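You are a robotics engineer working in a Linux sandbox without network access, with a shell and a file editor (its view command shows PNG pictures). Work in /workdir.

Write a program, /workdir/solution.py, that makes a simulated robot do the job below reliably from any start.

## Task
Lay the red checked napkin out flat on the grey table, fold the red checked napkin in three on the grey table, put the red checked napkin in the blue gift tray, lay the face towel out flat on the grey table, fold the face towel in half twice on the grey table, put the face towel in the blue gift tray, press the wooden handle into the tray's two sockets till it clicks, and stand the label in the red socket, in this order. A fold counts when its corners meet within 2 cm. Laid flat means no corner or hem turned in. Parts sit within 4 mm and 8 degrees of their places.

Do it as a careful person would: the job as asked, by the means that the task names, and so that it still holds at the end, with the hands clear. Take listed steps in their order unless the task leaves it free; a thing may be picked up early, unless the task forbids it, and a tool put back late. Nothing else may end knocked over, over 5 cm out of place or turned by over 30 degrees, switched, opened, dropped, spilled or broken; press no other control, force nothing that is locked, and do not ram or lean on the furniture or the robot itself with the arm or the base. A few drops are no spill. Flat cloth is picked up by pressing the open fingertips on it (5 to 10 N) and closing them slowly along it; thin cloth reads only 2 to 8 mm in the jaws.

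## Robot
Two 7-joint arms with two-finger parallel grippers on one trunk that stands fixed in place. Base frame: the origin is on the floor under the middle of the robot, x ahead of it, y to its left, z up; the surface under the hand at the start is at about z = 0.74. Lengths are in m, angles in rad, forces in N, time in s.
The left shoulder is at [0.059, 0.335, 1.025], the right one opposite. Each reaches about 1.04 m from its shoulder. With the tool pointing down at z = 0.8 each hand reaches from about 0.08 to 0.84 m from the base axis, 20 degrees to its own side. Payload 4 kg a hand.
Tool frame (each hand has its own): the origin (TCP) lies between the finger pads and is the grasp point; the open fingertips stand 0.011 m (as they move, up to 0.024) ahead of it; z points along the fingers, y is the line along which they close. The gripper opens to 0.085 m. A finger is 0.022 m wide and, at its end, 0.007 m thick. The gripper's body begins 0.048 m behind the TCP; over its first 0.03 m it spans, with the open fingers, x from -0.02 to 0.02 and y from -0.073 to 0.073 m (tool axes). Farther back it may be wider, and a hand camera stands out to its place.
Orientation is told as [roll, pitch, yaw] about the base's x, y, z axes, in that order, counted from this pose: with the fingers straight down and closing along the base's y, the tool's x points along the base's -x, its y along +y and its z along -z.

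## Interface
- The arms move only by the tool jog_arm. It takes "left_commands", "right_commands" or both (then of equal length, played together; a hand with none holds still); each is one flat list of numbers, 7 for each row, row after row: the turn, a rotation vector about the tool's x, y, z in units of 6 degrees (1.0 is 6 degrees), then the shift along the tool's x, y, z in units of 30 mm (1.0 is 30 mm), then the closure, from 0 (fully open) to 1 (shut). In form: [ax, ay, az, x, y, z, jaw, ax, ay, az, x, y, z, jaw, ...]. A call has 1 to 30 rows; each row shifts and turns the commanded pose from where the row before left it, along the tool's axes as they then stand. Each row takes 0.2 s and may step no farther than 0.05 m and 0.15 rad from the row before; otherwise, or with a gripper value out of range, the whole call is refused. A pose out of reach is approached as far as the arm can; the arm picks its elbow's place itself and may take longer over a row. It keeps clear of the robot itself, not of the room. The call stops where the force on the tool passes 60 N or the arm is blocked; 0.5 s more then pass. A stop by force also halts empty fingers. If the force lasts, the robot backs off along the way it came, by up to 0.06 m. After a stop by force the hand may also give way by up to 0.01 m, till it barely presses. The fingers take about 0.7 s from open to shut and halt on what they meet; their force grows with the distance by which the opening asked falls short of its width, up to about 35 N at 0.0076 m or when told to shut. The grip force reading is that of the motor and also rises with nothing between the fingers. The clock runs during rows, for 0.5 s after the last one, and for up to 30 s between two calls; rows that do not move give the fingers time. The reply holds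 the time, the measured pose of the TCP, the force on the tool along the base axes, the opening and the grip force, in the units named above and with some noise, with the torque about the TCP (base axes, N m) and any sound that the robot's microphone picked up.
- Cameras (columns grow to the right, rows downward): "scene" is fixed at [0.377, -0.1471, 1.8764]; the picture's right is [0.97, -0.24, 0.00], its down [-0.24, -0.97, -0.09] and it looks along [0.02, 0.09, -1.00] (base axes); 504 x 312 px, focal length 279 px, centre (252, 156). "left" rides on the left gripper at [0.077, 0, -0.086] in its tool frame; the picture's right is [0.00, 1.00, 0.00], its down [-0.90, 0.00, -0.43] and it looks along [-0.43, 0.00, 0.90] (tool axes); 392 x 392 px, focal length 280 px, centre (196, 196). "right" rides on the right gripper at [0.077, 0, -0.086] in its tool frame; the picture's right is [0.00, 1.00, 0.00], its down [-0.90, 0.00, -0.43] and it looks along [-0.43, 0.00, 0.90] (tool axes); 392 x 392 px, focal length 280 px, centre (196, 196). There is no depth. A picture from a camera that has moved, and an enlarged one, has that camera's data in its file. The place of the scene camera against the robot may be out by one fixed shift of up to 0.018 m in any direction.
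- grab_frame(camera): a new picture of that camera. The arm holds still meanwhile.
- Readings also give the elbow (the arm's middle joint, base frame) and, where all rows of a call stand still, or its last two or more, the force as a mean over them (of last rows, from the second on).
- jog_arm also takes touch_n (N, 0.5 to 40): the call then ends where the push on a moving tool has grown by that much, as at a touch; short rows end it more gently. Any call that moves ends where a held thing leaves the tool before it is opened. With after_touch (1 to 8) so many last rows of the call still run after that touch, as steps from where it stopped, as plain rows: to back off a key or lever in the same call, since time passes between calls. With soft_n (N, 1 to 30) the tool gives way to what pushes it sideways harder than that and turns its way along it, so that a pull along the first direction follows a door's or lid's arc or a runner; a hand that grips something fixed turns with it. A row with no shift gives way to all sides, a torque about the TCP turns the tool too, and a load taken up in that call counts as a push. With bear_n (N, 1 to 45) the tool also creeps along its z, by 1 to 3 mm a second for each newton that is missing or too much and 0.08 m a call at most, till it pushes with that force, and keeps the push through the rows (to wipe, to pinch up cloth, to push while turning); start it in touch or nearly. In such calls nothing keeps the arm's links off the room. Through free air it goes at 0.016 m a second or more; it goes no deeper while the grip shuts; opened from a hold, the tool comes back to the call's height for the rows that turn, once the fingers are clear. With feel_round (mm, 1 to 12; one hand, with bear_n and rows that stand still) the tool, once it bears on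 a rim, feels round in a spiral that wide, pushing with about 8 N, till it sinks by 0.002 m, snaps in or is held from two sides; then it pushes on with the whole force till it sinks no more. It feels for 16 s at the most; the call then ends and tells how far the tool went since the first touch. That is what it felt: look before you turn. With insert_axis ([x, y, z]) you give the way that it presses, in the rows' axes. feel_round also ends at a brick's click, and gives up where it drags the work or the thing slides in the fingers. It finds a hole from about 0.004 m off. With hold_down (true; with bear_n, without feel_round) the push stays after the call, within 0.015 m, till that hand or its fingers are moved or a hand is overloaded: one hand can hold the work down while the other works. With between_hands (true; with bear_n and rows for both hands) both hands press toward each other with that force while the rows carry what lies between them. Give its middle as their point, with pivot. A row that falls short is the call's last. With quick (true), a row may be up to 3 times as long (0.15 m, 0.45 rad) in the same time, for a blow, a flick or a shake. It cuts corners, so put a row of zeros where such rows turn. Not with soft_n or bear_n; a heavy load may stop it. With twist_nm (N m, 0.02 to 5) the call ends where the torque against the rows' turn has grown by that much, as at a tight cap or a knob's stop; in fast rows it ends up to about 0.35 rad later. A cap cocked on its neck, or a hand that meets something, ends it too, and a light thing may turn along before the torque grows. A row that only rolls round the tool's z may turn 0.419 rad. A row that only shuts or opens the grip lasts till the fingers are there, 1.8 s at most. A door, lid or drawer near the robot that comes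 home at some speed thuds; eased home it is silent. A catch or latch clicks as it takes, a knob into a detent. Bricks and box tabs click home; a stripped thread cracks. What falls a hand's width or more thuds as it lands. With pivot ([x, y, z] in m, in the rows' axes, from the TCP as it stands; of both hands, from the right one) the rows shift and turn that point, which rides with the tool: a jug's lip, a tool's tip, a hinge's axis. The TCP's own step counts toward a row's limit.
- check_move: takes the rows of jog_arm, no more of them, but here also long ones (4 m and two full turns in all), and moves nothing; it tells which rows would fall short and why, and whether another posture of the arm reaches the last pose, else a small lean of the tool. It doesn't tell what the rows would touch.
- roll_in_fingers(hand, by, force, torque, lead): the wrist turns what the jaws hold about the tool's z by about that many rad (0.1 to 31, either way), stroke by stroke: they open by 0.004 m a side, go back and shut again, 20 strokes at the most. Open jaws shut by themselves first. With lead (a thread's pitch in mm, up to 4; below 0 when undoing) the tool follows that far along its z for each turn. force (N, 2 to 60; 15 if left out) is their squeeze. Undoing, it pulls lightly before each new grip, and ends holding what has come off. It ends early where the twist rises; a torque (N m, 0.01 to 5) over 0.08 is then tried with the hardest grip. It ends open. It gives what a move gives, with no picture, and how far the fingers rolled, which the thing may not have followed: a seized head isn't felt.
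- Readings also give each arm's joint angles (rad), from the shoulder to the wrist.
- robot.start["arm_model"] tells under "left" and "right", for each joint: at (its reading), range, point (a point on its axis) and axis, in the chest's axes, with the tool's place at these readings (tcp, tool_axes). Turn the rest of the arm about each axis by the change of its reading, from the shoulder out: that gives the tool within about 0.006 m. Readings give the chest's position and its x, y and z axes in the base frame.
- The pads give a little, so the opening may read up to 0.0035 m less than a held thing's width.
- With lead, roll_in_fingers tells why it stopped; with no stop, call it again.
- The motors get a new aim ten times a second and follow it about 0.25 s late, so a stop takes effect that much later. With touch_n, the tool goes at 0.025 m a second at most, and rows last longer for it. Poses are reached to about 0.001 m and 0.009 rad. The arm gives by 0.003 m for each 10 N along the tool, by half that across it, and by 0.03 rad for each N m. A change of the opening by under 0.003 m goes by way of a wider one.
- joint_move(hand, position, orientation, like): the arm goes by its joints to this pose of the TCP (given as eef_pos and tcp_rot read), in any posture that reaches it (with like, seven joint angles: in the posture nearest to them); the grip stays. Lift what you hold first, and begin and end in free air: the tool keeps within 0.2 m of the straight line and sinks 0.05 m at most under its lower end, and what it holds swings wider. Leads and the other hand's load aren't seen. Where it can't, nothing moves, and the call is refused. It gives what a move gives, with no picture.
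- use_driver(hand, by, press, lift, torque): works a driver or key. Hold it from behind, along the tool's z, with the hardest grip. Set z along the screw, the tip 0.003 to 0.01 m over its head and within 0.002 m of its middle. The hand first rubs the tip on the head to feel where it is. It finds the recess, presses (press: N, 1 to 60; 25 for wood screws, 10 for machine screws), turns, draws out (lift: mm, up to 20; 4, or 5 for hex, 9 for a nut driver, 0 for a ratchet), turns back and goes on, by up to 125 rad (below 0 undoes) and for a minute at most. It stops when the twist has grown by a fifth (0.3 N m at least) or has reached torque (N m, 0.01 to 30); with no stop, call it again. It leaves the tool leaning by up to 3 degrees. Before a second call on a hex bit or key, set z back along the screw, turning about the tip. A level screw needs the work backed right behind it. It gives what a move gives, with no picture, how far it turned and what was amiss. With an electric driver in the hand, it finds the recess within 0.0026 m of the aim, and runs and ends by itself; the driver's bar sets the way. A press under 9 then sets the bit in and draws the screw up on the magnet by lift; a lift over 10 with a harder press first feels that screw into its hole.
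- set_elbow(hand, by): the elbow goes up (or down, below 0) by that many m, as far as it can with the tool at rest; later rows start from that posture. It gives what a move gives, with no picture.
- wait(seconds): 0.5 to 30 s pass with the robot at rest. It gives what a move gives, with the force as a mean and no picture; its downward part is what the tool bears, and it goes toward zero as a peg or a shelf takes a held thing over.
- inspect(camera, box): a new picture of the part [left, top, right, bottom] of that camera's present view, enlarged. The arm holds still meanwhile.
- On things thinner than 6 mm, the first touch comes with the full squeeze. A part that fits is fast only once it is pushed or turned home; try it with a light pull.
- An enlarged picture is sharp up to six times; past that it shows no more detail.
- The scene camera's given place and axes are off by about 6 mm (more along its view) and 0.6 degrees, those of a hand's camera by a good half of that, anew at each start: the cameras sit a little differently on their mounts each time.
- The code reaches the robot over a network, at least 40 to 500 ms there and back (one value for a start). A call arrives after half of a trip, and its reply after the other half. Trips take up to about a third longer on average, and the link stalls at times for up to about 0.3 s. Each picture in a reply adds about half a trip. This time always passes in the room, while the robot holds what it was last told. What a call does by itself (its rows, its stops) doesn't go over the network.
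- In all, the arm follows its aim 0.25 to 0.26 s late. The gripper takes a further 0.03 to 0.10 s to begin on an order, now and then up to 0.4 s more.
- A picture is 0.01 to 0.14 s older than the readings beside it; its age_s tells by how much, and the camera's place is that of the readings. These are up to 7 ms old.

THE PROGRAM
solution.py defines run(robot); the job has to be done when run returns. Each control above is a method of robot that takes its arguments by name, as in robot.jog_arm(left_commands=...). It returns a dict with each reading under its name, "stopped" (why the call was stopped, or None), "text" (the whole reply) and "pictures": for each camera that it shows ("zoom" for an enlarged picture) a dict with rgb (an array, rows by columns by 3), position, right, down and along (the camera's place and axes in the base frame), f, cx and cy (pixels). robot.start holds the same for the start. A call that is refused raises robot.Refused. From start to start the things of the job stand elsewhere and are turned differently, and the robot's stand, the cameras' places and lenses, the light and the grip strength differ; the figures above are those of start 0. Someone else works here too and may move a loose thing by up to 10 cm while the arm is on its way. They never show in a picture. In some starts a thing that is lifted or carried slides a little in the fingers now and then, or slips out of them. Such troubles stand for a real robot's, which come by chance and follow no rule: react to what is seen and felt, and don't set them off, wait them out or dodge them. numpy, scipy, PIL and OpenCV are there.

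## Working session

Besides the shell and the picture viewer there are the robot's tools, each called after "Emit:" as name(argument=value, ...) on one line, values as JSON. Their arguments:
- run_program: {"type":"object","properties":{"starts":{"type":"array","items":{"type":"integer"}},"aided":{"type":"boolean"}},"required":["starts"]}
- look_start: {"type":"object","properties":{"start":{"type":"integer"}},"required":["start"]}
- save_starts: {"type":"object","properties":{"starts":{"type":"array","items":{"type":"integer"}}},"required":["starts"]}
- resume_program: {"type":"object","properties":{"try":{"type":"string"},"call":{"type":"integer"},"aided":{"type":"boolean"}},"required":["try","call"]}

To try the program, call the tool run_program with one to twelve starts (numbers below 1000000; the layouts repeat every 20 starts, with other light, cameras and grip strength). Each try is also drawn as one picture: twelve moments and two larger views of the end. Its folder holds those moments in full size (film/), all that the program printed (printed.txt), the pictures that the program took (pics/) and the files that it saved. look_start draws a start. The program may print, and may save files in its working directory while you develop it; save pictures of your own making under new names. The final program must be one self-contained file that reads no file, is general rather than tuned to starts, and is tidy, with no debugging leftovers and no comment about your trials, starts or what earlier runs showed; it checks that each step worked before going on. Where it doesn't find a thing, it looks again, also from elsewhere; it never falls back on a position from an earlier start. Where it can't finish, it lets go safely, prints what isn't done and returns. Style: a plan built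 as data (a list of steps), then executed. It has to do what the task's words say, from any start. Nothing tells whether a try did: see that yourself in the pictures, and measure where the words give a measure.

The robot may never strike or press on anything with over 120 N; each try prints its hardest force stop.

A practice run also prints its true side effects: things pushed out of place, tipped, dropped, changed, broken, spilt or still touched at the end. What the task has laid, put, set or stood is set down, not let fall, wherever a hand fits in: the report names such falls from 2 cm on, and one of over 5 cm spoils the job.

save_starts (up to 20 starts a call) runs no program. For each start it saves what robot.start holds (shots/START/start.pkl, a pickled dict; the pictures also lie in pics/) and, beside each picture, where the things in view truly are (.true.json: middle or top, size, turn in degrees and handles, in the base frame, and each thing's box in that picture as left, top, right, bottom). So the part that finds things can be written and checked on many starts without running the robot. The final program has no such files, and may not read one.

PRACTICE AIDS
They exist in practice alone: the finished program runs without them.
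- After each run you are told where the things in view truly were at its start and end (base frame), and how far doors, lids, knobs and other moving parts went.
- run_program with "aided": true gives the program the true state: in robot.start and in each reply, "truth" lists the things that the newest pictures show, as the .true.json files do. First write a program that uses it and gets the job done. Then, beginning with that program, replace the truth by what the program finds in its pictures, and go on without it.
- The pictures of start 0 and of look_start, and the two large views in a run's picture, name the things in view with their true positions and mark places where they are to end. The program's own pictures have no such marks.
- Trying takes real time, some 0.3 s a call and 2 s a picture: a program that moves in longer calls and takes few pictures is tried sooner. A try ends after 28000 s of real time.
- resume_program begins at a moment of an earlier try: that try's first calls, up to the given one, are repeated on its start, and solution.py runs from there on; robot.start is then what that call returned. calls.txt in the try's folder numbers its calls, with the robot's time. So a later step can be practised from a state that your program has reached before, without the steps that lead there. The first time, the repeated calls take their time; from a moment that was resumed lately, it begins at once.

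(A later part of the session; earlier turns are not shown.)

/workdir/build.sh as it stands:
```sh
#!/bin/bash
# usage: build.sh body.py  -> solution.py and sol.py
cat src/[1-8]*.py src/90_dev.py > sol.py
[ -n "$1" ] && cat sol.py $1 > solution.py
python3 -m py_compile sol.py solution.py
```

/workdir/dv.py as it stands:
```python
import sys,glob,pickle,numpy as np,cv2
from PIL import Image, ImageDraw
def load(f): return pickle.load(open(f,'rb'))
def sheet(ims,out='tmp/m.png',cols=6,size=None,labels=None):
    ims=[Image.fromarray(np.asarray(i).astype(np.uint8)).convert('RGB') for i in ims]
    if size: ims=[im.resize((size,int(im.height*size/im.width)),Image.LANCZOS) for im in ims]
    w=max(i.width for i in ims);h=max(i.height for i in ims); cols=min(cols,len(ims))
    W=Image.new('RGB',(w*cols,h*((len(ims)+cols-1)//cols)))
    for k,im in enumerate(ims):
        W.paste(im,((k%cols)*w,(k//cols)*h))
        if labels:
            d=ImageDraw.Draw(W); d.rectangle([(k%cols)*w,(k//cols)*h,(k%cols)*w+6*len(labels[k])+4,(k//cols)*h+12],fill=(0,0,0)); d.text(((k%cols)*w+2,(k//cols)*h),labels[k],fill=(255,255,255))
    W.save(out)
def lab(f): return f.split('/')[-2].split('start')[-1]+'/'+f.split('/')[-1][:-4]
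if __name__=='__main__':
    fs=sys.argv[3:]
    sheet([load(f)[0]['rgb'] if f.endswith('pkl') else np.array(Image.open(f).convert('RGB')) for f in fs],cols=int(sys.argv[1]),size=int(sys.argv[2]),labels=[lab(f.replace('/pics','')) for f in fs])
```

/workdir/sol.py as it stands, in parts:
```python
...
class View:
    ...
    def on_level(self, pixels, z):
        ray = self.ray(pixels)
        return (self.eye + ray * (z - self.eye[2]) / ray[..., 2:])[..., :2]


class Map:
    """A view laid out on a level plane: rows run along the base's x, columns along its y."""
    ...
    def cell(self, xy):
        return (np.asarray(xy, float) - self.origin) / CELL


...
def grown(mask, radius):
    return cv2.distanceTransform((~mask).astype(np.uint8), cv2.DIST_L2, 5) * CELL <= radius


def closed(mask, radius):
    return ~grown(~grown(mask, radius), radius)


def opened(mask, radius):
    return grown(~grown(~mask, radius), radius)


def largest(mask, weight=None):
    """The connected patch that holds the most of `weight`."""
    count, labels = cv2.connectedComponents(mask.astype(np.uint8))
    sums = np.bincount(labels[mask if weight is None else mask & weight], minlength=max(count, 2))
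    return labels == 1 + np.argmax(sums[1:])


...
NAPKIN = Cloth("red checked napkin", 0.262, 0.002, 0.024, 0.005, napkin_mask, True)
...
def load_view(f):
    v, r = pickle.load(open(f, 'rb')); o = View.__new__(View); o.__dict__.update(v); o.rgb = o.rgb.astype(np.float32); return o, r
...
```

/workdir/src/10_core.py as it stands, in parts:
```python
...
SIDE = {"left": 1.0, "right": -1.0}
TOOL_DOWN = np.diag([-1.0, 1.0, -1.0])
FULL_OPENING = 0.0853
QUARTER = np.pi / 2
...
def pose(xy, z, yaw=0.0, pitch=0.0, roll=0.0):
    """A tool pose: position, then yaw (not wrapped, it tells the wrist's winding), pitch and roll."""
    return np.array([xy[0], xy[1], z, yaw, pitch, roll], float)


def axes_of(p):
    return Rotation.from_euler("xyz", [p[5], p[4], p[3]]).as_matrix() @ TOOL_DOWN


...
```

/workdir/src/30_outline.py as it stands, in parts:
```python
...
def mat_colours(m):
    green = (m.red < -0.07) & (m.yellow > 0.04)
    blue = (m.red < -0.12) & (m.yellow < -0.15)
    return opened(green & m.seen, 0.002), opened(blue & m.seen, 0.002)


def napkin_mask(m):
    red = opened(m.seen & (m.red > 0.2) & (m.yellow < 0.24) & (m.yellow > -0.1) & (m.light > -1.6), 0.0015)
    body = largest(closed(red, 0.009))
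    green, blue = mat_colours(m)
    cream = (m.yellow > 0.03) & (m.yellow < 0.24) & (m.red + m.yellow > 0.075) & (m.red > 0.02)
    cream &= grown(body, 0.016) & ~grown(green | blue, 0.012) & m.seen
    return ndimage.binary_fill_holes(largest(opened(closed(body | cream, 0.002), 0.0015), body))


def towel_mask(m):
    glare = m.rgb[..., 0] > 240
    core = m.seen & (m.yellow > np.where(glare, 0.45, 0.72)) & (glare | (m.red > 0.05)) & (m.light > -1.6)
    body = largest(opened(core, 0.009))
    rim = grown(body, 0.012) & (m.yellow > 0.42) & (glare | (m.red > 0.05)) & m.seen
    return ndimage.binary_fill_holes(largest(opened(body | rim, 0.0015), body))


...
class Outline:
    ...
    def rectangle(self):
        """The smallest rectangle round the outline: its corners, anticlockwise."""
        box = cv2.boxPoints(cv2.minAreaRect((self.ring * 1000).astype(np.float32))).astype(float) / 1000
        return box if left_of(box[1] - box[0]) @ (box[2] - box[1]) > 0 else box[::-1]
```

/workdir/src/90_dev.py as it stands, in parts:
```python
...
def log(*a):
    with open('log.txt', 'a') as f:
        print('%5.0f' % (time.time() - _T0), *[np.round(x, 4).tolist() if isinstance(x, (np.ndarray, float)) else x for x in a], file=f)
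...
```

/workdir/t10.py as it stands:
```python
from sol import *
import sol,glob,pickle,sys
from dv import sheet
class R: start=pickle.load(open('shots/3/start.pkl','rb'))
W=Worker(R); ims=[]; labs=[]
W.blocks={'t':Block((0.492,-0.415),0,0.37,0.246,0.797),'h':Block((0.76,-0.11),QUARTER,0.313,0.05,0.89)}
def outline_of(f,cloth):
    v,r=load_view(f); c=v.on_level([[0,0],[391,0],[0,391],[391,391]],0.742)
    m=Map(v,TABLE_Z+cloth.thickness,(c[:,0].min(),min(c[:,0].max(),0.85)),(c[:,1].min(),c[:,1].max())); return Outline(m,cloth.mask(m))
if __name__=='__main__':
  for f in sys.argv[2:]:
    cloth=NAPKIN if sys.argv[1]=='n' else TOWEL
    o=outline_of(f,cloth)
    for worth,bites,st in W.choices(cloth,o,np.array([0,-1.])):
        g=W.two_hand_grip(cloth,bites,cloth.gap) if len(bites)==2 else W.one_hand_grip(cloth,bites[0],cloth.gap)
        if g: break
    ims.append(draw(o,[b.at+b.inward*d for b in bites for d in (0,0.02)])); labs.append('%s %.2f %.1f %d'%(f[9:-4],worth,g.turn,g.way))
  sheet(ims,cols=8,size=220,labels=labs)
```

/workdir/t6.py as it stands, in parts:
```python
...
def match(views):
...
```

```bash
cd /workdir; cut -c1-250 runs/015_start11/log.txt; cut -c1-200 runs/016_start1/log.txt | head -5; sed -n '40,70p' runs/016_start1/calls.txt; ls runs/015_start11 runs/016_start1; sed -n '40,66p' runs/014_start1/calls.txt | paste -sd' '
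```

```text
  540 variant {'k': 11, 'slide': -0.04, 'gap': 0.026, 'm1': {}, 'm2': {'open': 0.02, 'sweep': 0.045}}
  540 keys ['stopped', 'text', 'time', 'left_eef_pos', 'left_tcp_rot', 'left_ft_force', 'left_wrist_torque', 'left_opening', 'left_grasp_force', 'left_joint angles', 'left_elbow', 'right_eef_pos', 'right_tcp_rot', 'right_ft_force', 'right_wrist_torqu
  544 area 0.0383 box [[0.443, -0.0397], [0.4535, -0.3085], [0.6154, -0.3021], [0.6048, -0.0334]] [0.1619, 0.269]
  560 touch left t 144.9 p [0.453, -0.052, 0.767, 1.604, 0.597, 0.002] err [-0.1, -0.1, 1.0, 0.0, 0.0, 0.0] F [-0.9, -0.8, 3.2] open 0.0126 q [0.1, 1.0, -0.6, 1.9, -0.2, 0.1, 1.3]  
  560 touch right t 144.9 p [0.464, -0.27, 0.767, -1.525, -0.597, 0.004] err [-0.1, 0.1, 1.4, 0.0, 0.0, 0.0] F [-0.6, 0.9, 4.6] open 0.0119 q [0.3, 0.9, -0.3, 1.8, 0.9, 1.1, 0.4]  
  569 slid left t 146.7 p [0.415, -0.05, 0.767, 1.606, 0.599, -0.003] err [0.1, 0.1, 1.7, 0.0, 0.0, 0.0] F [0.9, 0.5, 5.8] open 0.0126 q [0.1, 0.9, -0.7, 2.0, -0.2, 0.0, 1.3]  
  569 slid right t 146.7 p [0.425, -0.275, 0.767, -1.525, -0.598, 0.005] err [0.1, 0.0, 1.4, 0.0, 0.0, 0.0] F [0.8, 0.1, 4.8] open 0.0125 q [0.4, 0.8, -0.3, 1.9, 0.9, 1.0, 0.3]  
  581 area 0.0433 box [[0.4091, -0.0366], [0.417, -0.3115], [0.5936, -0.3064], [0.5858, -0.0316]] [0.1767, 0.275]
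  581 Traceback (most recent call last):
  File "solution.py", line 831, in run
    try: f(robot)
         ~^^^^^^^
  File "solution.py", line 901, in run
    ok=fold(W,cloth,o,outward,reach,mode,layers); o=look(W,cloth)
  File "solution.py", line 875, in fold
    log('fold',a,b,depth,reach,grip.turn,grip.way,mode)
                               ^^^^^^^^^
AttributeError: 'NoneType' object has no attribute 'turn'

  367 variant {'k': 1, 'gap': 0.03, 'm1': {}, 'm2': {}}
  367 keys ['stopped', 'text', 'time', 'left_eef_pos', 'left_tcp_rot', 'left_ft_force', 'left_wrist_torque', 'left_opening', 'left_grasp_force', 'left_joint angles', 'left_elbow', 'right_eef_pos', 'ri
  385 Traceback (most recent call last):
  File "solution.py", line 831, in run
    try: f(robot)
40 71.7 s jog_arm
41 73.2 s jog_arm
42 76.9 s jog_arm
43 79.2 s jog_arm
44 80.0 s jog_arm
45 82.1 s jog_arm
46 82.2 s grab_frame
47 87.5 s jog_arm
48 88.5 s jog_arm
49 89.7 s jog_arm
50 90.6 s jog_arm
51 93.0 s jog_arm
52 93.1 s grab_frame
53 93.4 s inspect
54 95.0 s jog_arm
55 96.6 s jog_arm
56 97.8 s jog_arm
57 99.9 s jog_arm
58 101.5 s jog_arm
59 102.6 s jog_arm
60 103.4 s jog_arm
61 104.4 s jog_arm
62 104.5 s grab_frame
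63 104.8 s inspect
64 109.5 s jog_arm
65 109.6 s grab_frame
runs/015_start11:
calls.txt
film
film.png
log.txt
o_002.png
o_004.png
pics
printed.txt
solution.py
v001.pkl
v002.pkl
v003.pkl
v004.pkl

runs/016_start1:
calls.txt
film
film.png
log.txt
pics
printed.txt
solution.py
v001.pkl
40 98.8 s jog_arm 41 100.4 s jog_arm 42 103.4 s jog_arm 43 104.7 s jog_arm 44 105.6 s jog_arm 45 108.8 s jog_arm 46 108.8 s grab_frame 47 115.5 s jog_arm 48 116.5 s jog_arm 49 117.6 s jog_arm 50 119.0 s jog_arm 51 122.2 s jog_arm 52 122.2 s grab_frame 53 122.5 s inspect 54 126.8 s jog_arm 55 128.6 s jog_arm 56 129.7 s jog_arm 57 136.9 s jog_arm 58 138.5 s jog_arm 59 139.6 s jog_arm 60 141.0 s jog_arm 61 144.2 s jog_arm 62 144.2 s grab_frame 63 144.6 s inspect 64 148.7 s jog_arm 65 150.3 s jog_arm 66 151.5 s jog_arm
```

View /workdir/runs/016_start1/film.png

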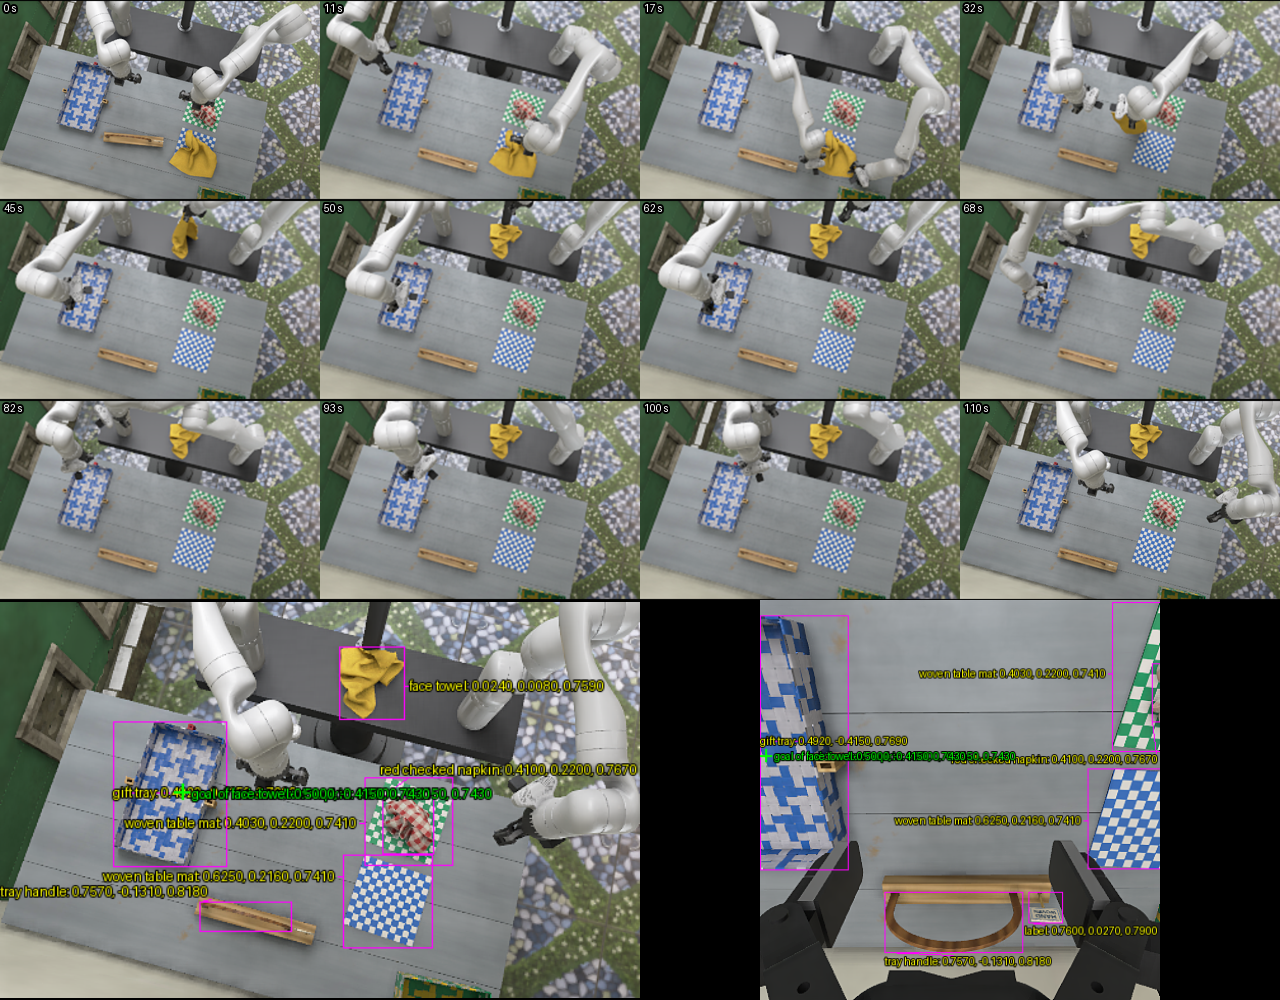

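```bash
cd /workdir && paste <(cut -d' ' -f1,2 runs/014_start11/calls.txt) <(cut -d' ' -f2 runs/015_start11/calls.txt) <(cut -d' ' -f2 runs/014_start1/calls.txt) <(cut -d' ' -f2 runs/016_start1/calls.txt) | head -62 | awk '{printf "%s:%.1f/%.1f ", $1, $3-$2, $5-$4}'; grep -n STOP runs/014_start1/log.txt | cut -c1-200
```

```text
1:0.0/0.0 2:0.0/0.0 3:-0.1/0.0 4:-0.1/-0.1 5:0.0/0.0 6:0.0/0.0 7:0.0/0.0 8:-0.1/0.1 9:-0.1/0.1 10:-0.1/0.1 11:0.1/0.3 12:0.1/0.3 13:0.1/2.2 14:0.1/2.2 15:0.1/1.5 16:0.0/-1.1 17:0.0/-3.0 18:0.0/-3.2 19:0.0/-3.3 20:0.0/-3.2 21:0.0/-4.8 22:0.0/-4.7 23:-0.1/-4.7 24:-4.3/-7.4 25:-4.3/-7.3 26:-4.3/-7.3 27:-4.2/-11.9 28:-4.4/-11.9 29:-4.3/-14.1 30:-4.4/-14.0 31:-4.3/-19.9 32:-4.4/-19.9 33:-4.4/-20.3 34:-5.2/-22.4 35:-5.2/-22.5 36:-5.3/-22.5 37:-5.3/-22.5 38:-5.3/-22.5 39:-5.3/-22.6 40:-5.4/-27.1 41:-5.3/-27.2 42:-5.4/-26.5 43:-5.4/-25.5 44:-5.4/-25.6 45:-5.5/-26.7 46:-5.5/-26.6 47:-10.5/-28.0 48:-10.6/-28.0 49:-10.7/-27.9 50:-10.6/-28.4 51:-10.5/-29.2 52:-10.5/-29.1 53:-10.6/-29.1 54:-10.5/-31.8 55:-10.5/-32.0 56:-10.5/-31.9 57:-10.2/-37.0 58:-10.4/-37.0 59:-10.4/-37.0 60:-10.5/-37.6 61:-10.4/-39.8 62:-14.6/-39.7 12:  125 STOP stopped in row 8 (right hand): the held thing left the tool; the comma [] {'left': [0.703, 0.287, 0.976, 2.044, 0.056, 0.025], 'right': [0.69, 0.081, 0.969, -2.356, 0.288, 0.005]}
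```

```bash
cd /workdir && sed -n 3,16p runs/014_start9/log.txt | cut -c1-190; ls runs/014_start9/pics | grep -c scene.png; python3 dv.py 4 480 $(ls runs/014_start9/pics/*scene.png | sed -n 2,3p) runs/014_start9/v00{3,4}.pkl
```

```text
   20 choice 0.061 [[0.38, 0.146], [0.42, 0.307]] True (-0.33, -1)
   60 touch left t 21.8 p [0.425, 0.292, 0.769, 0.271, -0.005, 0.0] err [0.0, 0.1, 2.0, 0.0, 0.0, 0.0] F [0.2, 0.6, 6.6] open 0.0199 q [-0.2, 0.7, -0.5, 2.1, 0.7, 0.5, 2.1]  
   60 touch right t 21.8 p [0.381, 0.162, 0.769, 0.028, -0.002, 0.007] err [-0.1, -0.2, 1.9, 0.0, 0.0, 0.0] F [-0.7, -1.0, 6.3] open 0.02 q [0.6, 1.1, -0.8, 1.3, 0.8, 1.1, 1.7]  
  139 shut left t 28.6 p [0.425, 0.292, 0.769, 0.272, -0.007, -0.004] err [-0.0, -0.1, 2.1, 0.0, 0.0, 0.0] F [-0.1, -0.6, 6.9] open 0.0071 q [-0.3, 0.7, -0.5, 2.1, 0.7, 0.5, 2.1]  
  139 shut right t 28.6 p [0.381, 0.163, 0.769, 0.028, -0.005, 0.009] err [0.0, -0.2, 2.3, 0.0, 0.0, 0.0] F [0.3, -1.1, 7.6] open 0.0015 q [0.6, 1.1, -0.8, 1.3, 0.8, 1.1, 1.7]  
  155 lifted left t 30.3 p [0.425, 0.292, 0.796, 0.274, -0.004, -0.002] err [-0.1, -0.5, -0.5, 2.0, 3.0, 2.0] F [0.1, 0.9, -0.2] open 0.0016 q [-0.3, 0.6, -0.6, 2.1, 0.6, 0.6, 2.2]  
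  155 lifted right t 30.3 p [0.38, 0.161, 0.794, 0.028, -0.002, 0.004] err [-1.0, -1.6, -2.4, 0.0, 3.0, -5.0] F [0.4, -0.6, 1.0] open 0.0015 q [0.6, 1.1, -0.8, 1.3, 0.8, 1.1, 1.7]  
  273 stretched 0.1387 0.2356 [0.1, -2.1, -0.2] [-0.4, 2.0, -0.1] stopped in row 11 (right hand): the force on the tool change
  307 hang left t 41.8 p [0.47, -0.008, 1.089, 1.569, -0.005, -0.003] err [0.4, 3.1, 2.9, -1.8, -5.0, -3.0] F [-0.2, -0.5, -0.9] open 0.0016 q [0.4, 0.6, -0.5, 1.0, 0.3, 1.6, 0.7]  
  307 hang right t 41.8 p [0.471, -0.234, 1.083, -1.575, -0.005, -0.002] err [1.1, 4.5, -2.9, -4.2, -5.0, -2.0] F [0.1, 1.5, 0.4] open 0.0015 q [-0.3, 0.4, -0.8, 1.4, 0.3, 1.5, 1.1]  
  378 down left t 48.7 p [0.348, -0.008, 0.774, 1.571, -0.005, -0.003] err [-0.5, 3.2, 3.5, 0.2, -5.0, -3.0] F [-0.4, -1.5, 2.2] open 0.0016 q [0.6, 0.8, -0.4, 1.8, 0.5, 0.6, 0.3]  
  378 down right t 48.7 p [0.349, -0.238, 0.771, -1.569, -0.002, 0.004] err [0.3, 0.3, 0.0, 1.8, -2.0, 4.0] F [0.2, 1.3, 0.3] open 0.0015 q [-0.0, 0.6, -0.5, 2.3, 0.8, 0.4, 0.5]  
  430 area 0.0201 box [0.1339, 0.231] False
  430 choice 0.2013 [[0.399, 0.07]] False (0, -1)
4
```

View /workdir/tmp/m.png

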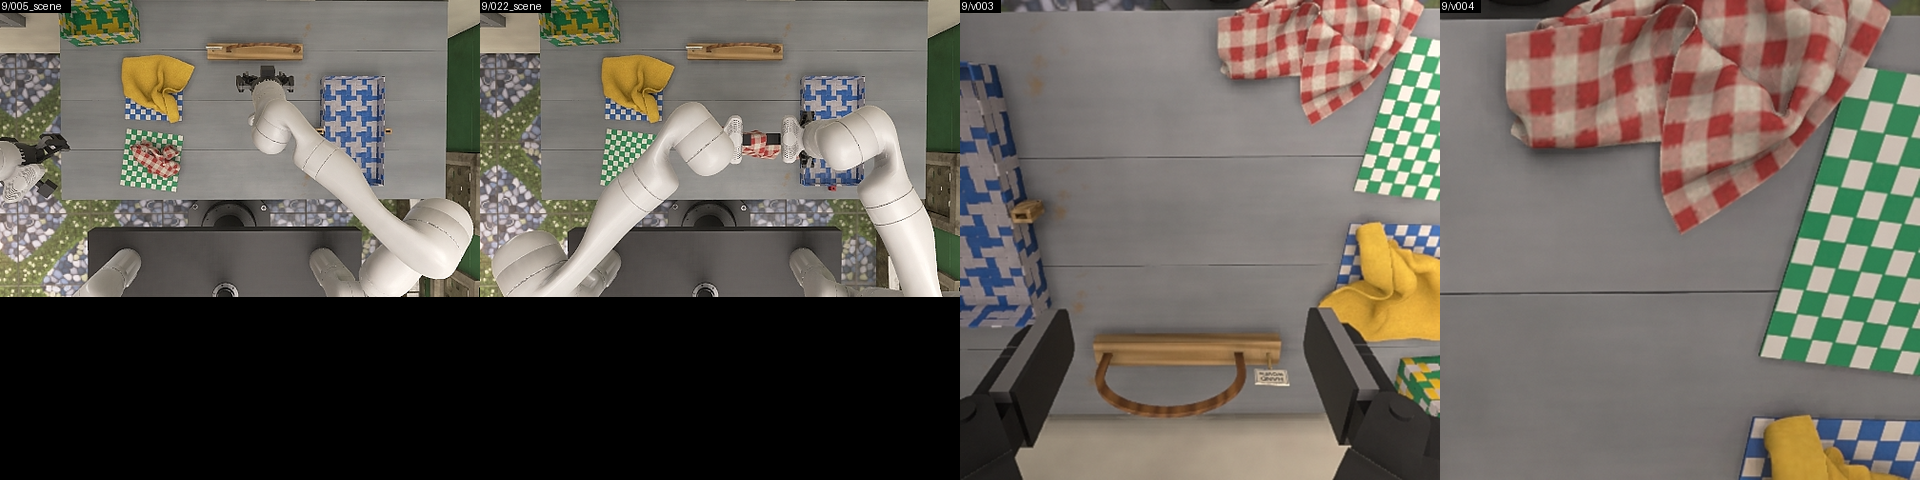

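```bash
cd /workdir && ls runs/014_start9/film; python3 dv.py 4 480 $(ls runs/014_start9/film/*.png | sed -n 2,9p); sed -n 17,60p runs/014_start9/log.txt | cut -c1-170 | grep -v -E "shut|touch"
```

```text
00_0s.png
01_19s.png
02_35s.png
03_49s.png
04_66s.png
05_77s.png
06_95s.png
07_111s.png
08_134s.png
09_153s.png
10_177s.png
11_206s.png
  465 lifted left t 65.8 p [0.387, 0.076, 0.792, 1.313, -0.004, 0.002] err [0.5, -0.2, -1.8, 0.0, -2.0, 2.0] F [0.0, 0.4, 0.0] open 0.0 q [0.3, 0.7, -0.5, 1.9, 0.5, 0.6, 
  478 area 0.0195 box [0.1279, 0.2309] False
  478 choice 0.1592 [[0.393, 0.07]] False (0, -1)
  520 lifted left t 82.6 p [0.376, 0.074, 0.792, 1.325, -0.002, 0.0] err [0.4, 0.1, -1.1, 0.0, 1.0, -3.0] F [0.9, 0.4, 0.8] open 0.0 q [0.3, 0.7, -0.5, 2.0, 0.6, 0.6, 0.6
  538 area 0.0192 box [0.2439, 0.1341] False
  538 choice 0.5851 [[0.266, -0.047], [0.267, 0.168]] True (-0.0, -1)
  618 lifted left t 104.7 p [0.29, 0.164, 0.795, 1.569, -0.145, -0.005] err [0.3, 0.3, 0.3, -1.0, -2.0, 4.0] F [0.5, 0.3, 1.1] open 0.0017 q [0.4, 0.6, -0.5, 2.3, 0.7, 0.
  618 lifted right t 104.7 p [0.289, -0.053, 0.792, -1.58, 0.297, 0.004] err [-0.6, -0.1, -1.7, -2.0, -3.0, -3.0] F [-0.4, 0.3, 0.3] open 0.0006 q [0.3, 0.6, -0.5, 2.3, 0
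  640 area 0.0179 box [0.2478, 0.1263] False
  640 choice 0.4952 [[0.259, -0.05], [0.269, 0.167]] True (-0.05, -1)
  726 lifted left t 127.2 p [0.293, 0.166, 0.794, 1.522, -0.005, 0.005] err [0.2, 0.1, -0.9, 2.0, -1.0, 1.0] F [0.5, -0.7, 0.0] open 0.0012 q [0.2, 0.5, -0.5, 2.3, 0.7, 0
  726 lifted right t 127.2 p [0.282, -0.058, 0.794, -1.615, 0.29, -0.002] err [-0.1, -0.3, 0.9, -2.0, -2.0, -2.0] F [0.5, -0.1, 0.7] open 0.002 q [0.3, 0.6, -0.5, 2.4, 0.
  779 stretched 0.2177 0.2936 [0.9, -2.3, -0.2] [-0.7, 3.2, 0.4] None
  790 hang left t 135.0 p [0.471, 0.023, 1.086, 1.573, 0.0, 0.005] err [0.9, 1.1, -0.4, 2.2, 0.0, 5.0] F [0.1, -0.1, 0.2] open 0.0012 q [0.2, 0.6, -0.8, 1.1, 0.4, 1.6, 0.
  790 hang right t 135.0 p [0.472, -0.273, 1.085, -1.573, 0.002, -0.004] err [2.0, -1.2, -0.9, -2.2, 2.0, -4.0] F [-0.7, -1.1, -0.1] open 0.0399 q [0.0, 0.3, -0.2, 1.4, 0
  821 hang left t 141.0 p [0.442, -0.239, 1.144, 0.003, -0.184, -0.284] err [1.8, 0.7, 0.2, 3.0, 6.6, 2.8] F [0.0, -0.2, 0.0] open 0.0007 q [0.8, 0.8, -1.0, 0.5, 0.8, 1.6
  852 STOP stopped in row 7 (left hand): the held thing left the tool; the comman [] {'left': [0.445, -0.113, 1.071, 0.007, -0.011, -0.017]}
  865 area 0.0193 box [0.2241, 0.1132] True
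  865 choice 0.1125 [[0.51, -0.044]] False (0, -1)
  988 lifted left t 168.8 p [0.482, -0.047, 0.796, 1.566, 0.002, 0.002] err [0.3, 1.7, -0.8, 0.0, -2.0, 2.0] F [0.3, 0.6, 0.4] open 0.0026 q [0.4, 0.9, -0.6, 1.4, 0.6, 1.
 1038 hang left t 173.4 p [0.439, -0.24, 1.142, 3.143, 0.192, 0.286] err [-1.2, 0.4, -1.9, 1.6, 1.4, -0.8] F [-0.6, 0.2, 0.0] open 0.0026 q [0.9, 0.8, -0.4, 0.5, 0.3, 1.5
 1150 area 0.0205 box [0.1228, 0.2187] True
 1150 choice 0.2135 [[0.393, -0.035]] False (0, -1)
 1200 lifted left t 199.6 p [0.399, -0.02, 0.792, -0.463, -0.002, 0.002] err [-0.7, 0.7, -1.4, 1.0, 1.0, -2.0] F [1.3, 0.0, -0.4] open 0.0001 q [0.3, 1.0, -1.0, 1.7, 0.9,
 1214 area 0.0214 box [0.1212, 0.226] True
```

View /workdir/tmp/m.png

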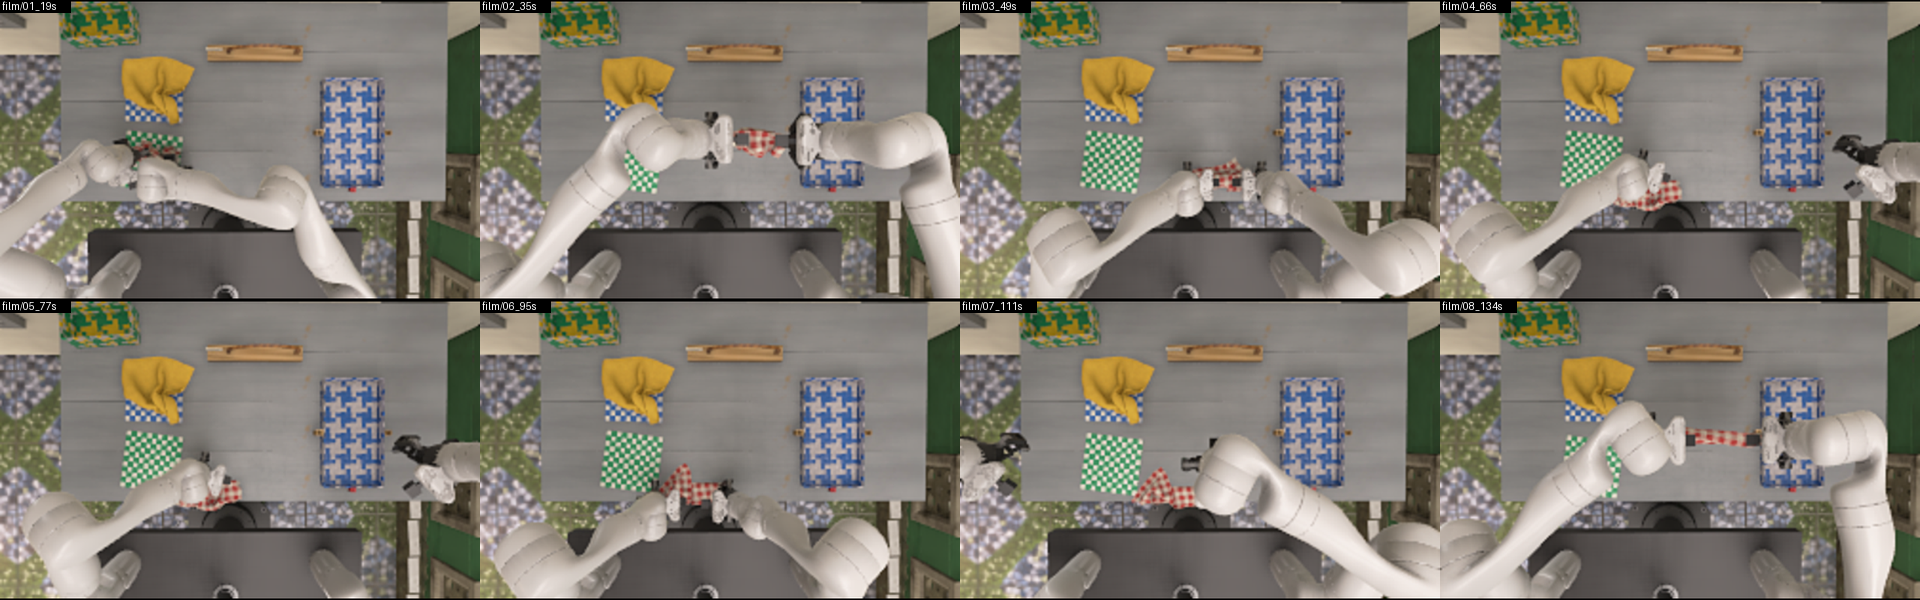

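```bash
cd /workdir && cat > t12.py <<'E'
from sol import *
from dv import sheet
fs=['runs/014_start%d/v%03d.pkl'%a for a in [(3,10),(10,14),(11,10),(11,12),(11,16),(7,16),(4,14),(5,16),(6,16),(8,12),(11,2),(11,8)]]
ims=[]
for f in fs:
    v,r=load_view(f); c=v.on_level([[0,0],[391,0],[0,391],[391,391]],0.742)
    m=Map(v,0.742,(c[:,0].min(),min(c[:,0].max(),0.85)),(c[:,1].min(),c[:,1].max()))
    red = opened(m.seen & (m.red > 0.2) & (m.yellow < 0.24) & (m.yellow > -0.1) & (m.light > -1.6), 0.0015)
    body = largest(closed(red, 0.009)); T=np.stack([m.red,m.yellow,m.light],-1)
    wh=body&~grown(red,0.003)&~grown(~body,0.006); ring=grown(body,0.03)&~grown(body,0.016)&m.seen&(np.abs(T[...,:2]).max(-1)<0.1)
    print(f[9:],np.median(T[wh],0).round(3),T[wh].std(0).round(3),np.median(T[ring],0).round(3),T[ring].std(0).round(3))
    im=np.clip(128+np.stack([m.red*900,m.yellow*900,m.light*200],-1),0,255); ims.append(im)
sheet(ims,cols=6,size=320)
E
python3 t12.py
```

```text
start3/v010.pkl [0.063 0.075 0.254] [0.01  0.005 0.029] [ 0.001 -0.     0.036] [0.005 0.005 0.065]
start10/v014.pkl [0.064 0.09  0.308] [0.01  0.008 0.043] [ 0.001 -0.001  0.019] [0.011 0.012 0.059]
start11/v010.pkl [0.048 0.063 0.217] [0.042 0.012 0.063] [0.001 0.001 0.022] [0.01  0.01  0.093]
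start11/v012.pkl [0.049 0.056 0.209] [0.03  0.008 0.041] [0.    0.001 0.033] [0.011 0.011 0.077]
start11/v016.pkl [0.043 0.056 0.203] [0.052 0.015 0.076] [0.    0.001 0.02 ] [0.01  0.012 0.083]
start7/v016.pkl [0.064 0.089 0.312] [0.011 0.007 0.037] [ 0.001 -0.001  0.034] [0.011 0.015 0.094]
start4/v014.pkl [0.059 0.086 0.287] [0.012 0.009 0.048] [ 0.   -0.    0.03] [0.005 0.004 0.071]
start5/v016.pkl [0.07  0.093 0.304] [0.011 0.009 0.065] [0.001 0.    0.012] [0.011 0.012 0.057]
start6/v016.pkl [0.071 0.087 0.324] [0.012 0.006 0.073] [0.001 0.001 0.005] [0.015 0.021 0.193]
start8/v012.pkl [0.066 0.091 0.273] [0.012 0.006 0.073] [-0.002 -0.001  0.028] [0.013 0.018 0.142]
start11/v002.pkl [0.044 0.083 0.356] [0.02 0.01 0.13] [0.004 0.006 0.092] [0.026 0.025 0.309]
start11/v008.pkl [0.046 0.077 0.181] [0.018 0.01  0.045] [0.002 0.001 0.049] [0.013 0.013 0.109]
```

View /workdir/tmp/m.png

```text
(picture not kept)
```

```bash
cd /workdir && python3 - <<'E'
s=open('src/30_outline.py').read()
a=s.index('def napkin_mask'); b=s.index('def towel_mask')
s=s[:a]+'''def brighter_than_table(m, away):
    """How much lighter each cell is than the bare table round about it; `away` are the cells that may be table."""
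    bare = (away & m.seen & (np.abs(m.red) < 0.04) & (np.abs(m.yellow) < 0.04)).astype(np.float32)
    return m.light - cv2.blur(m.light * bare, (61, 61)) / (cv2.blur(bare, (61, 61)) + 1e-4)


def napkin_mask(m):
    red = opened(m.seen & (m.red > 0.16) & (m.yellow < np.minimum(0.26, m.red * 0.8)) & (m.yellow > -0.1) & (m.light > -1.6), 0.0015)
    body = largest(closed(red, 0.009))
    green, blue = mat_colours(m)
    bright = np.clip(brighter_than_table(m, ~grown(body, 0.008)), 0, 0.3)
    cream = (m.red + m.yellow + 0.4 * bright > 0.105) & (m.yellow < m.red + 0.045 + 0.3 * bright) & (m.yellow < 0.26)
    cream &= grown(body, 0.017) & ~grown(green | blue, 0.012) & m.seen & (m.yellow > 0)
    return ndimage.binary_fill_holes(largest(opened(closed(body | cream, 0.002), 0.002), body))


'''+s[b:]
open('src/30_outline.py','w').write(s)
s=open('src/10_core.py').read()
s=s.replace('''    return Rotation.from_euler("xyz", [p[5], p[4], p[3]]).as_matrix() @ TOOL_DOWN
''','''    (cy, cp, cr), (sy, sp, sr) = np.cos(p[3:]), np.sin(p[3:])
    return np.array([[-cy * cp, cy * sp * sr - sy * cr, -cy * sp * cr - sy * sr],
                     [-sy * cp, sy * sp * sr + cy * cr, -sy * sp * cr + cy * sr],
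                     [sp, cp * sr, -cp * cr]])
''').replace('TOOL_DOWN = np.diag([-1.0, 1.0, -1.0])\n','')
open('src/10_core.py','w').write(s)
E
./build.sh body.py; cat > t12.py <<'E'
from t10 import *
p=pose((0,0),0,.7,-.4,.3); print(abs(axes_of(p)-Rotation.from_euler("xyz", [p[5], p[4], p[3]]).as_matrix()@np.diag([-1,1,-1])).max())
fs=['runs/014_start%d/v%03d.pkl'%a for a in [(3,10),(10,14),(11,10),(11,12),(11,16),(7,16),(4,14),(5,16),(6,16),(8,12),(11,2),(11,8)]]
ims=[]
for f in fs:
    o=outline_of(f,NAPKIN); im=np.clip(o.map.rgb,0,255).astype(np.uint8); im=cv2.resize(im,None,fx=2,fy=2,interpolation=cv2.INTER_CUBIC)
    for p in o.ring: cv2.circle(im,tuple(int(round(v*2+.5)) for v in o.map.cell(p)[::-1]),0,(0,0,255))
    lo=np.maximum(o.map.cell(o.ring.min(0))*2-30,0).astype(int); im=im[lo[0]:lo[0]+640,lo[1]:lo[1]+640]; Z=np.zeros((640,640,3),np.uint8); Z[:im.shape[0],:im.shape[1]]=im
    ims.append(Z); b=o.rectangle(); print(f[9:],round(o.area,4),np.linalg.norm(b-np.roll(b,1,0),axis=1)[:2].round(4))
sheet(ims,cols=4,size=440)
for f in ['runs/014_start0/v008.pkl','runs/014_start0/v007.pkl']:
    v,r=load_view(f); m=Map(v,0.744,(0.3,0.7),(-0.32,0.05))
    for y in (-0.3,-0.22,-0.12,-0.02): c=tuple(m.cell((0.5,y)).astype(int)); print(y,m.rgb[c].round(),round(m.red[c],2),round(m.yellow[c],2))
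E
python3 t12.py
```

```text
3.3306690738754696e-16
start3/v010.pkl 0.0654 [0.256 0.263]
start10/v014.pkl 0.0646 [0.2514 0.283 ]
start11/v010.pkl 0.0642 [0.2736 0.2672]
start11/v012.pkl 0.0692 [0.2633 0.2789]
start11/v016.pkl 0.067 [0.2633 0.2643]
start7/v016.pkl 0.0658 [0.2613 0.2619]
start4/v014.pkl 0.064 [0.2692 0.2581]
start5/v016.pkl 0.0493 [0.223  0.2605]
start6/v016.pkl 0.0431 [0.3055 0.2025]
start8/v012.pkl 0.0249 [0.3031 0.1205]
start11/v002.pkl 0.0151 [0.1649 0.152 ]
start11/v008.pkl 0.0324 [0.3317 0.1579]
-0.3 [115.  86.  49.] 0.29 0.55
-0.22 [239. 220. 119.] 0.1 0.61
-0.12 [232. 207.  98.] 0.13 0.74
-0.02 [226. 198.  82.] 0.14 0.85
-0.3 [101.  79.  53.] 0.25 0.39
-0.22 [242. 217. 105.] 0.12 0.72
-0.12 [230. 202.  84.] 0.14 0.86
-0.02 [218. 189.  74.] 0.16 0.91
```

View /workdir/tmp/m.png

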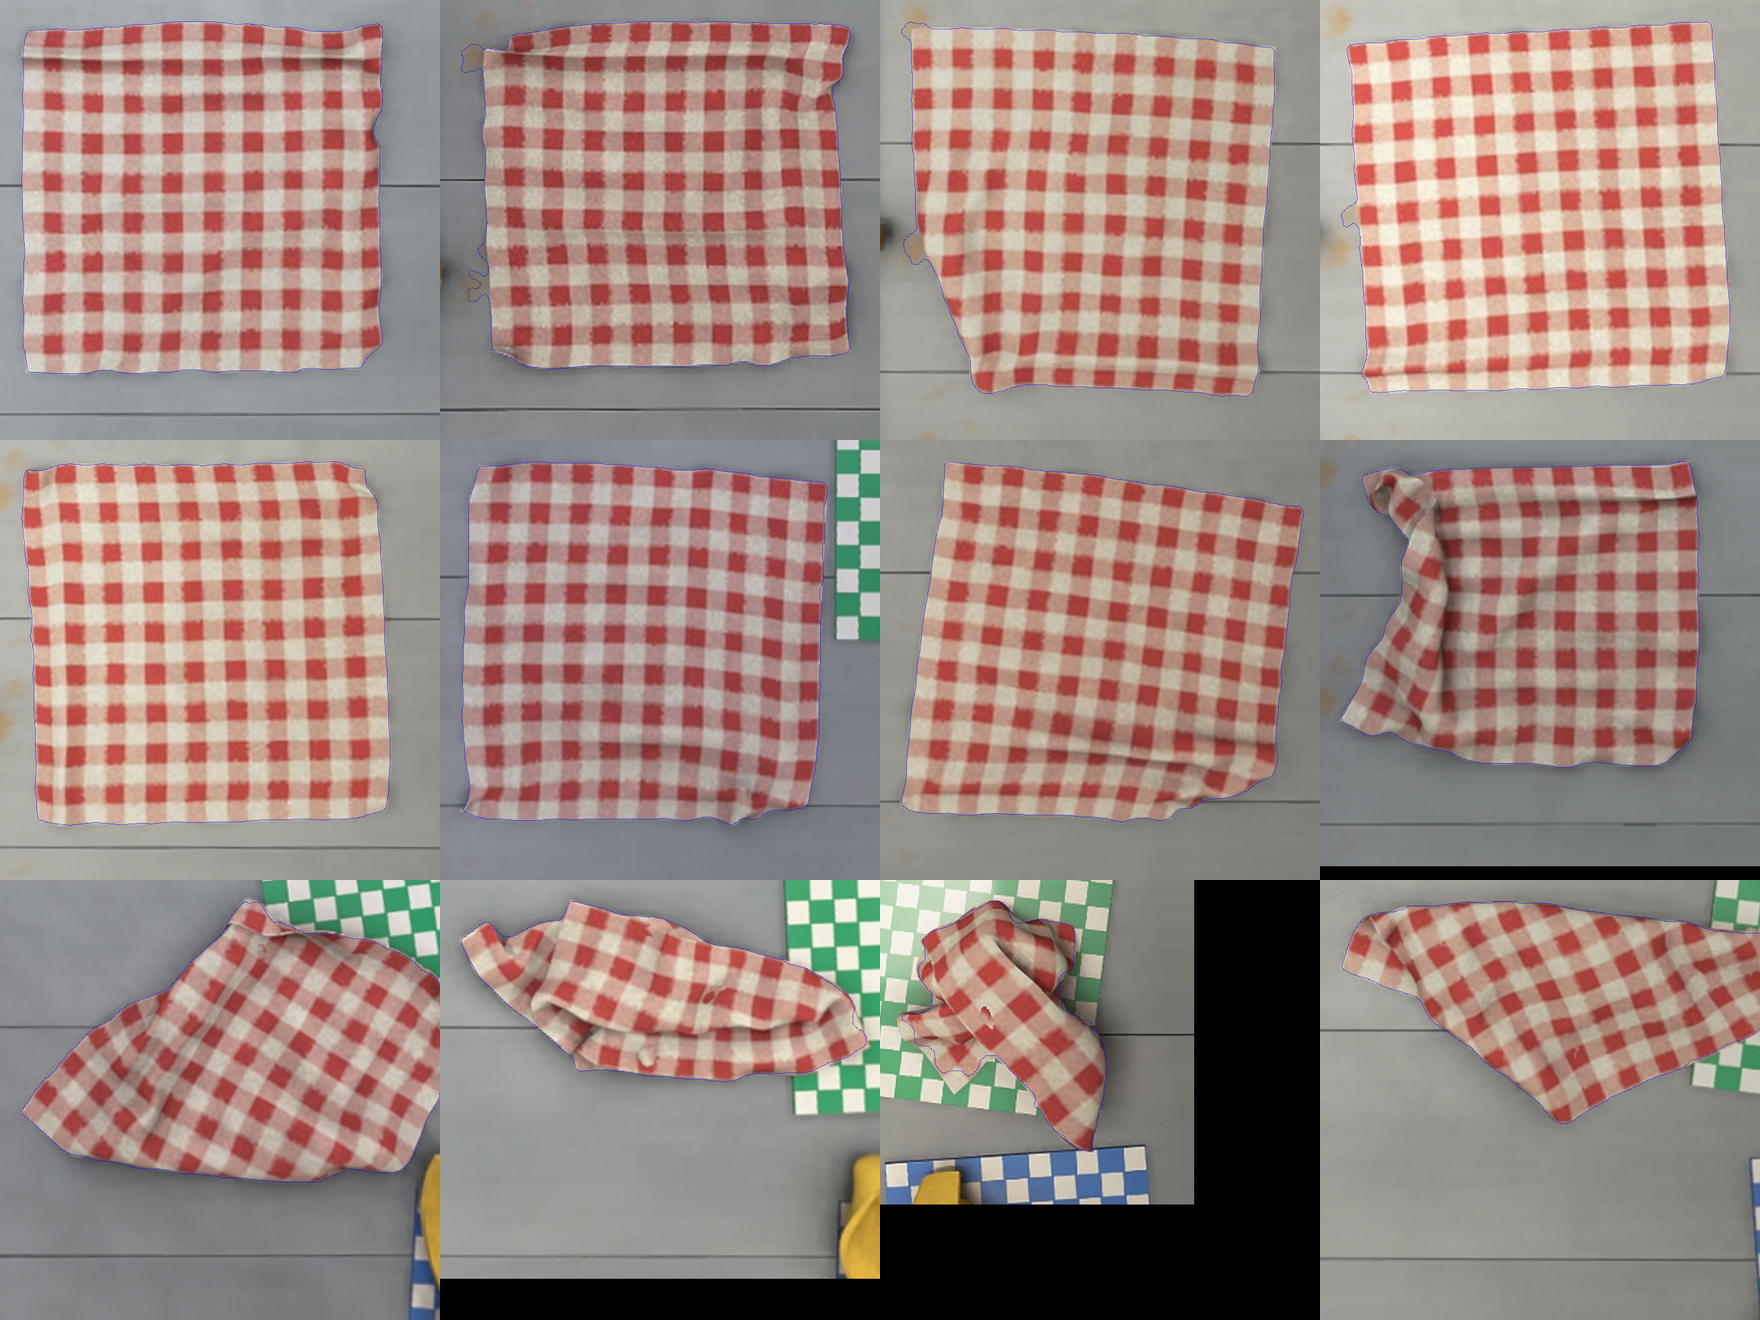

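```bash
cd /workdir && python3 - <<'E'
import re,glob
for d in sorted(glob.glob('runs/014_start*')):
    st={};out=[]
    for l in open(d+'/log.txt'):
        m=re.match(r'\s*\d+ (touch|shut|lifted) (l|r)\w+ t (\S+) p \[(.*?)\].* F \[(.*?)\] open ([0-9.]*)',l)
        if m:
            p=[float(x) for x in m[4].split(',')]; st[m[1],m[2]]=(float(m[6]),p[2],float(m[5].split(',')[2]),p[4],float(m[3]))
            if m[1]=='lifted':
                t,s=st['touch',m[2]],st['shut',m[2]]
                out.append(('*' if float(m[6])<0.0007 else '')+'%d/%d/%d/%d'%(t[1]*1000-760,t[2],s[0]*1e4,float(m[6])*1e4)+('p' if abs(t[3])>0.1 else ''))
    print(d[14:],' '.join(out))
E
```

```text
0 14/5/31/30p *8/3/0/0p *8/5/0/0p 8/6/42/42p 6/5/79/38p 9/4/72/37p 8/7/70/19p 19/6/69/30p 9/0/73/69p 8/6/72/23p 7/7/63/28 7/6/80/28 7/7/81/23
1 10/5/62/57p 11/5/23/22p 10/6/32/32 10/4/65/38 7/6/39/39 7/6/60/37p 7/6/42/42 *7/7/0/0 6/5/41/41 7/5/46/46p 7/6/33/26 7/7/87/35 7/6/65/39 7/7/30/20
10 8/6/19/19 5/7/17/17 5/8/18/18 7/7/18/18p 6/9/17/17p 6/7/64/22p 7/6/11/11p 5/7/18/18 7/9/17/17p 6/6/16/16p *6/7/0/0p
11 10/7/25/25 *5/7/0/0 4/7/17/17 9/6/20/20p 7/7/18/18p 6/7/18/18p 6/8/21/21p 5/8/14/14 6/8/16/16p *5/7/0/0 6/8/13/13p
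2 9/6/61/44p *11/4/2/2p 6/5/62/59p 10/5/51/45p 9/5/83/38 10/5/40/40p 6/6/69/42 6/7/45/45 6/6/42/42 7/6/50/41p 6/6/44/44 6/7/39/39 6/5/43/43 7/6/73/38
3 9/5/18/18 10/7/19/19p 8/7/15/15p 7/6/17/17p *6/7/0/0 7/6/17/17p 7/8/13/13p *6/6/0/0p 7/6/64/17p 6/6/17/17p 6/7/16/16p *5/6/0/0 *6/7/57/1p
4 9/7/23/23 6/6/14/14 *8/6/0/0p 7/7/15/15p *5/9/76/0 6/8/18/18p 5/7/20/20 5/6/21/21p 7/6/23/23p 7/7/14/14p 5/8/76/18 *6/8/1/1p
5 9/7/49/21 *5/7/2/2 4/8/21/21 6/7/22/22 5/6/16/16 6/8/76/14 7/6/51/16p 8/6/14/14p
6 *6/7/0/0 9/7/21/21 7/8/50/20 *7/6/0/0 10/4/20/20p 10/7/59/22p *5/7/2/2 5/7/21/21
7 9/7/18/18 5/7/17/17 5/8/14/14 5/7/19/19 *9/8/1/1p *7/6/1/1p 9/6/18/18p 6/7/25/22p 6/8/61/22p 7/8/69/17p
8 10/8/25/25 *5/7/1/1 *5/7/1/1 4/7/19/19 5/6/16/16 10/6/82/82p 7/7/20/20p *5/8/5/5
9 9/6/71/16 9/6/15/15 *5/9/0/0 *5/7/0/0 6/5/17/17p *6/8/5/5p 5/7/16/11 5/7/20/20p 4/6/32/26 *6/6/1/1
```

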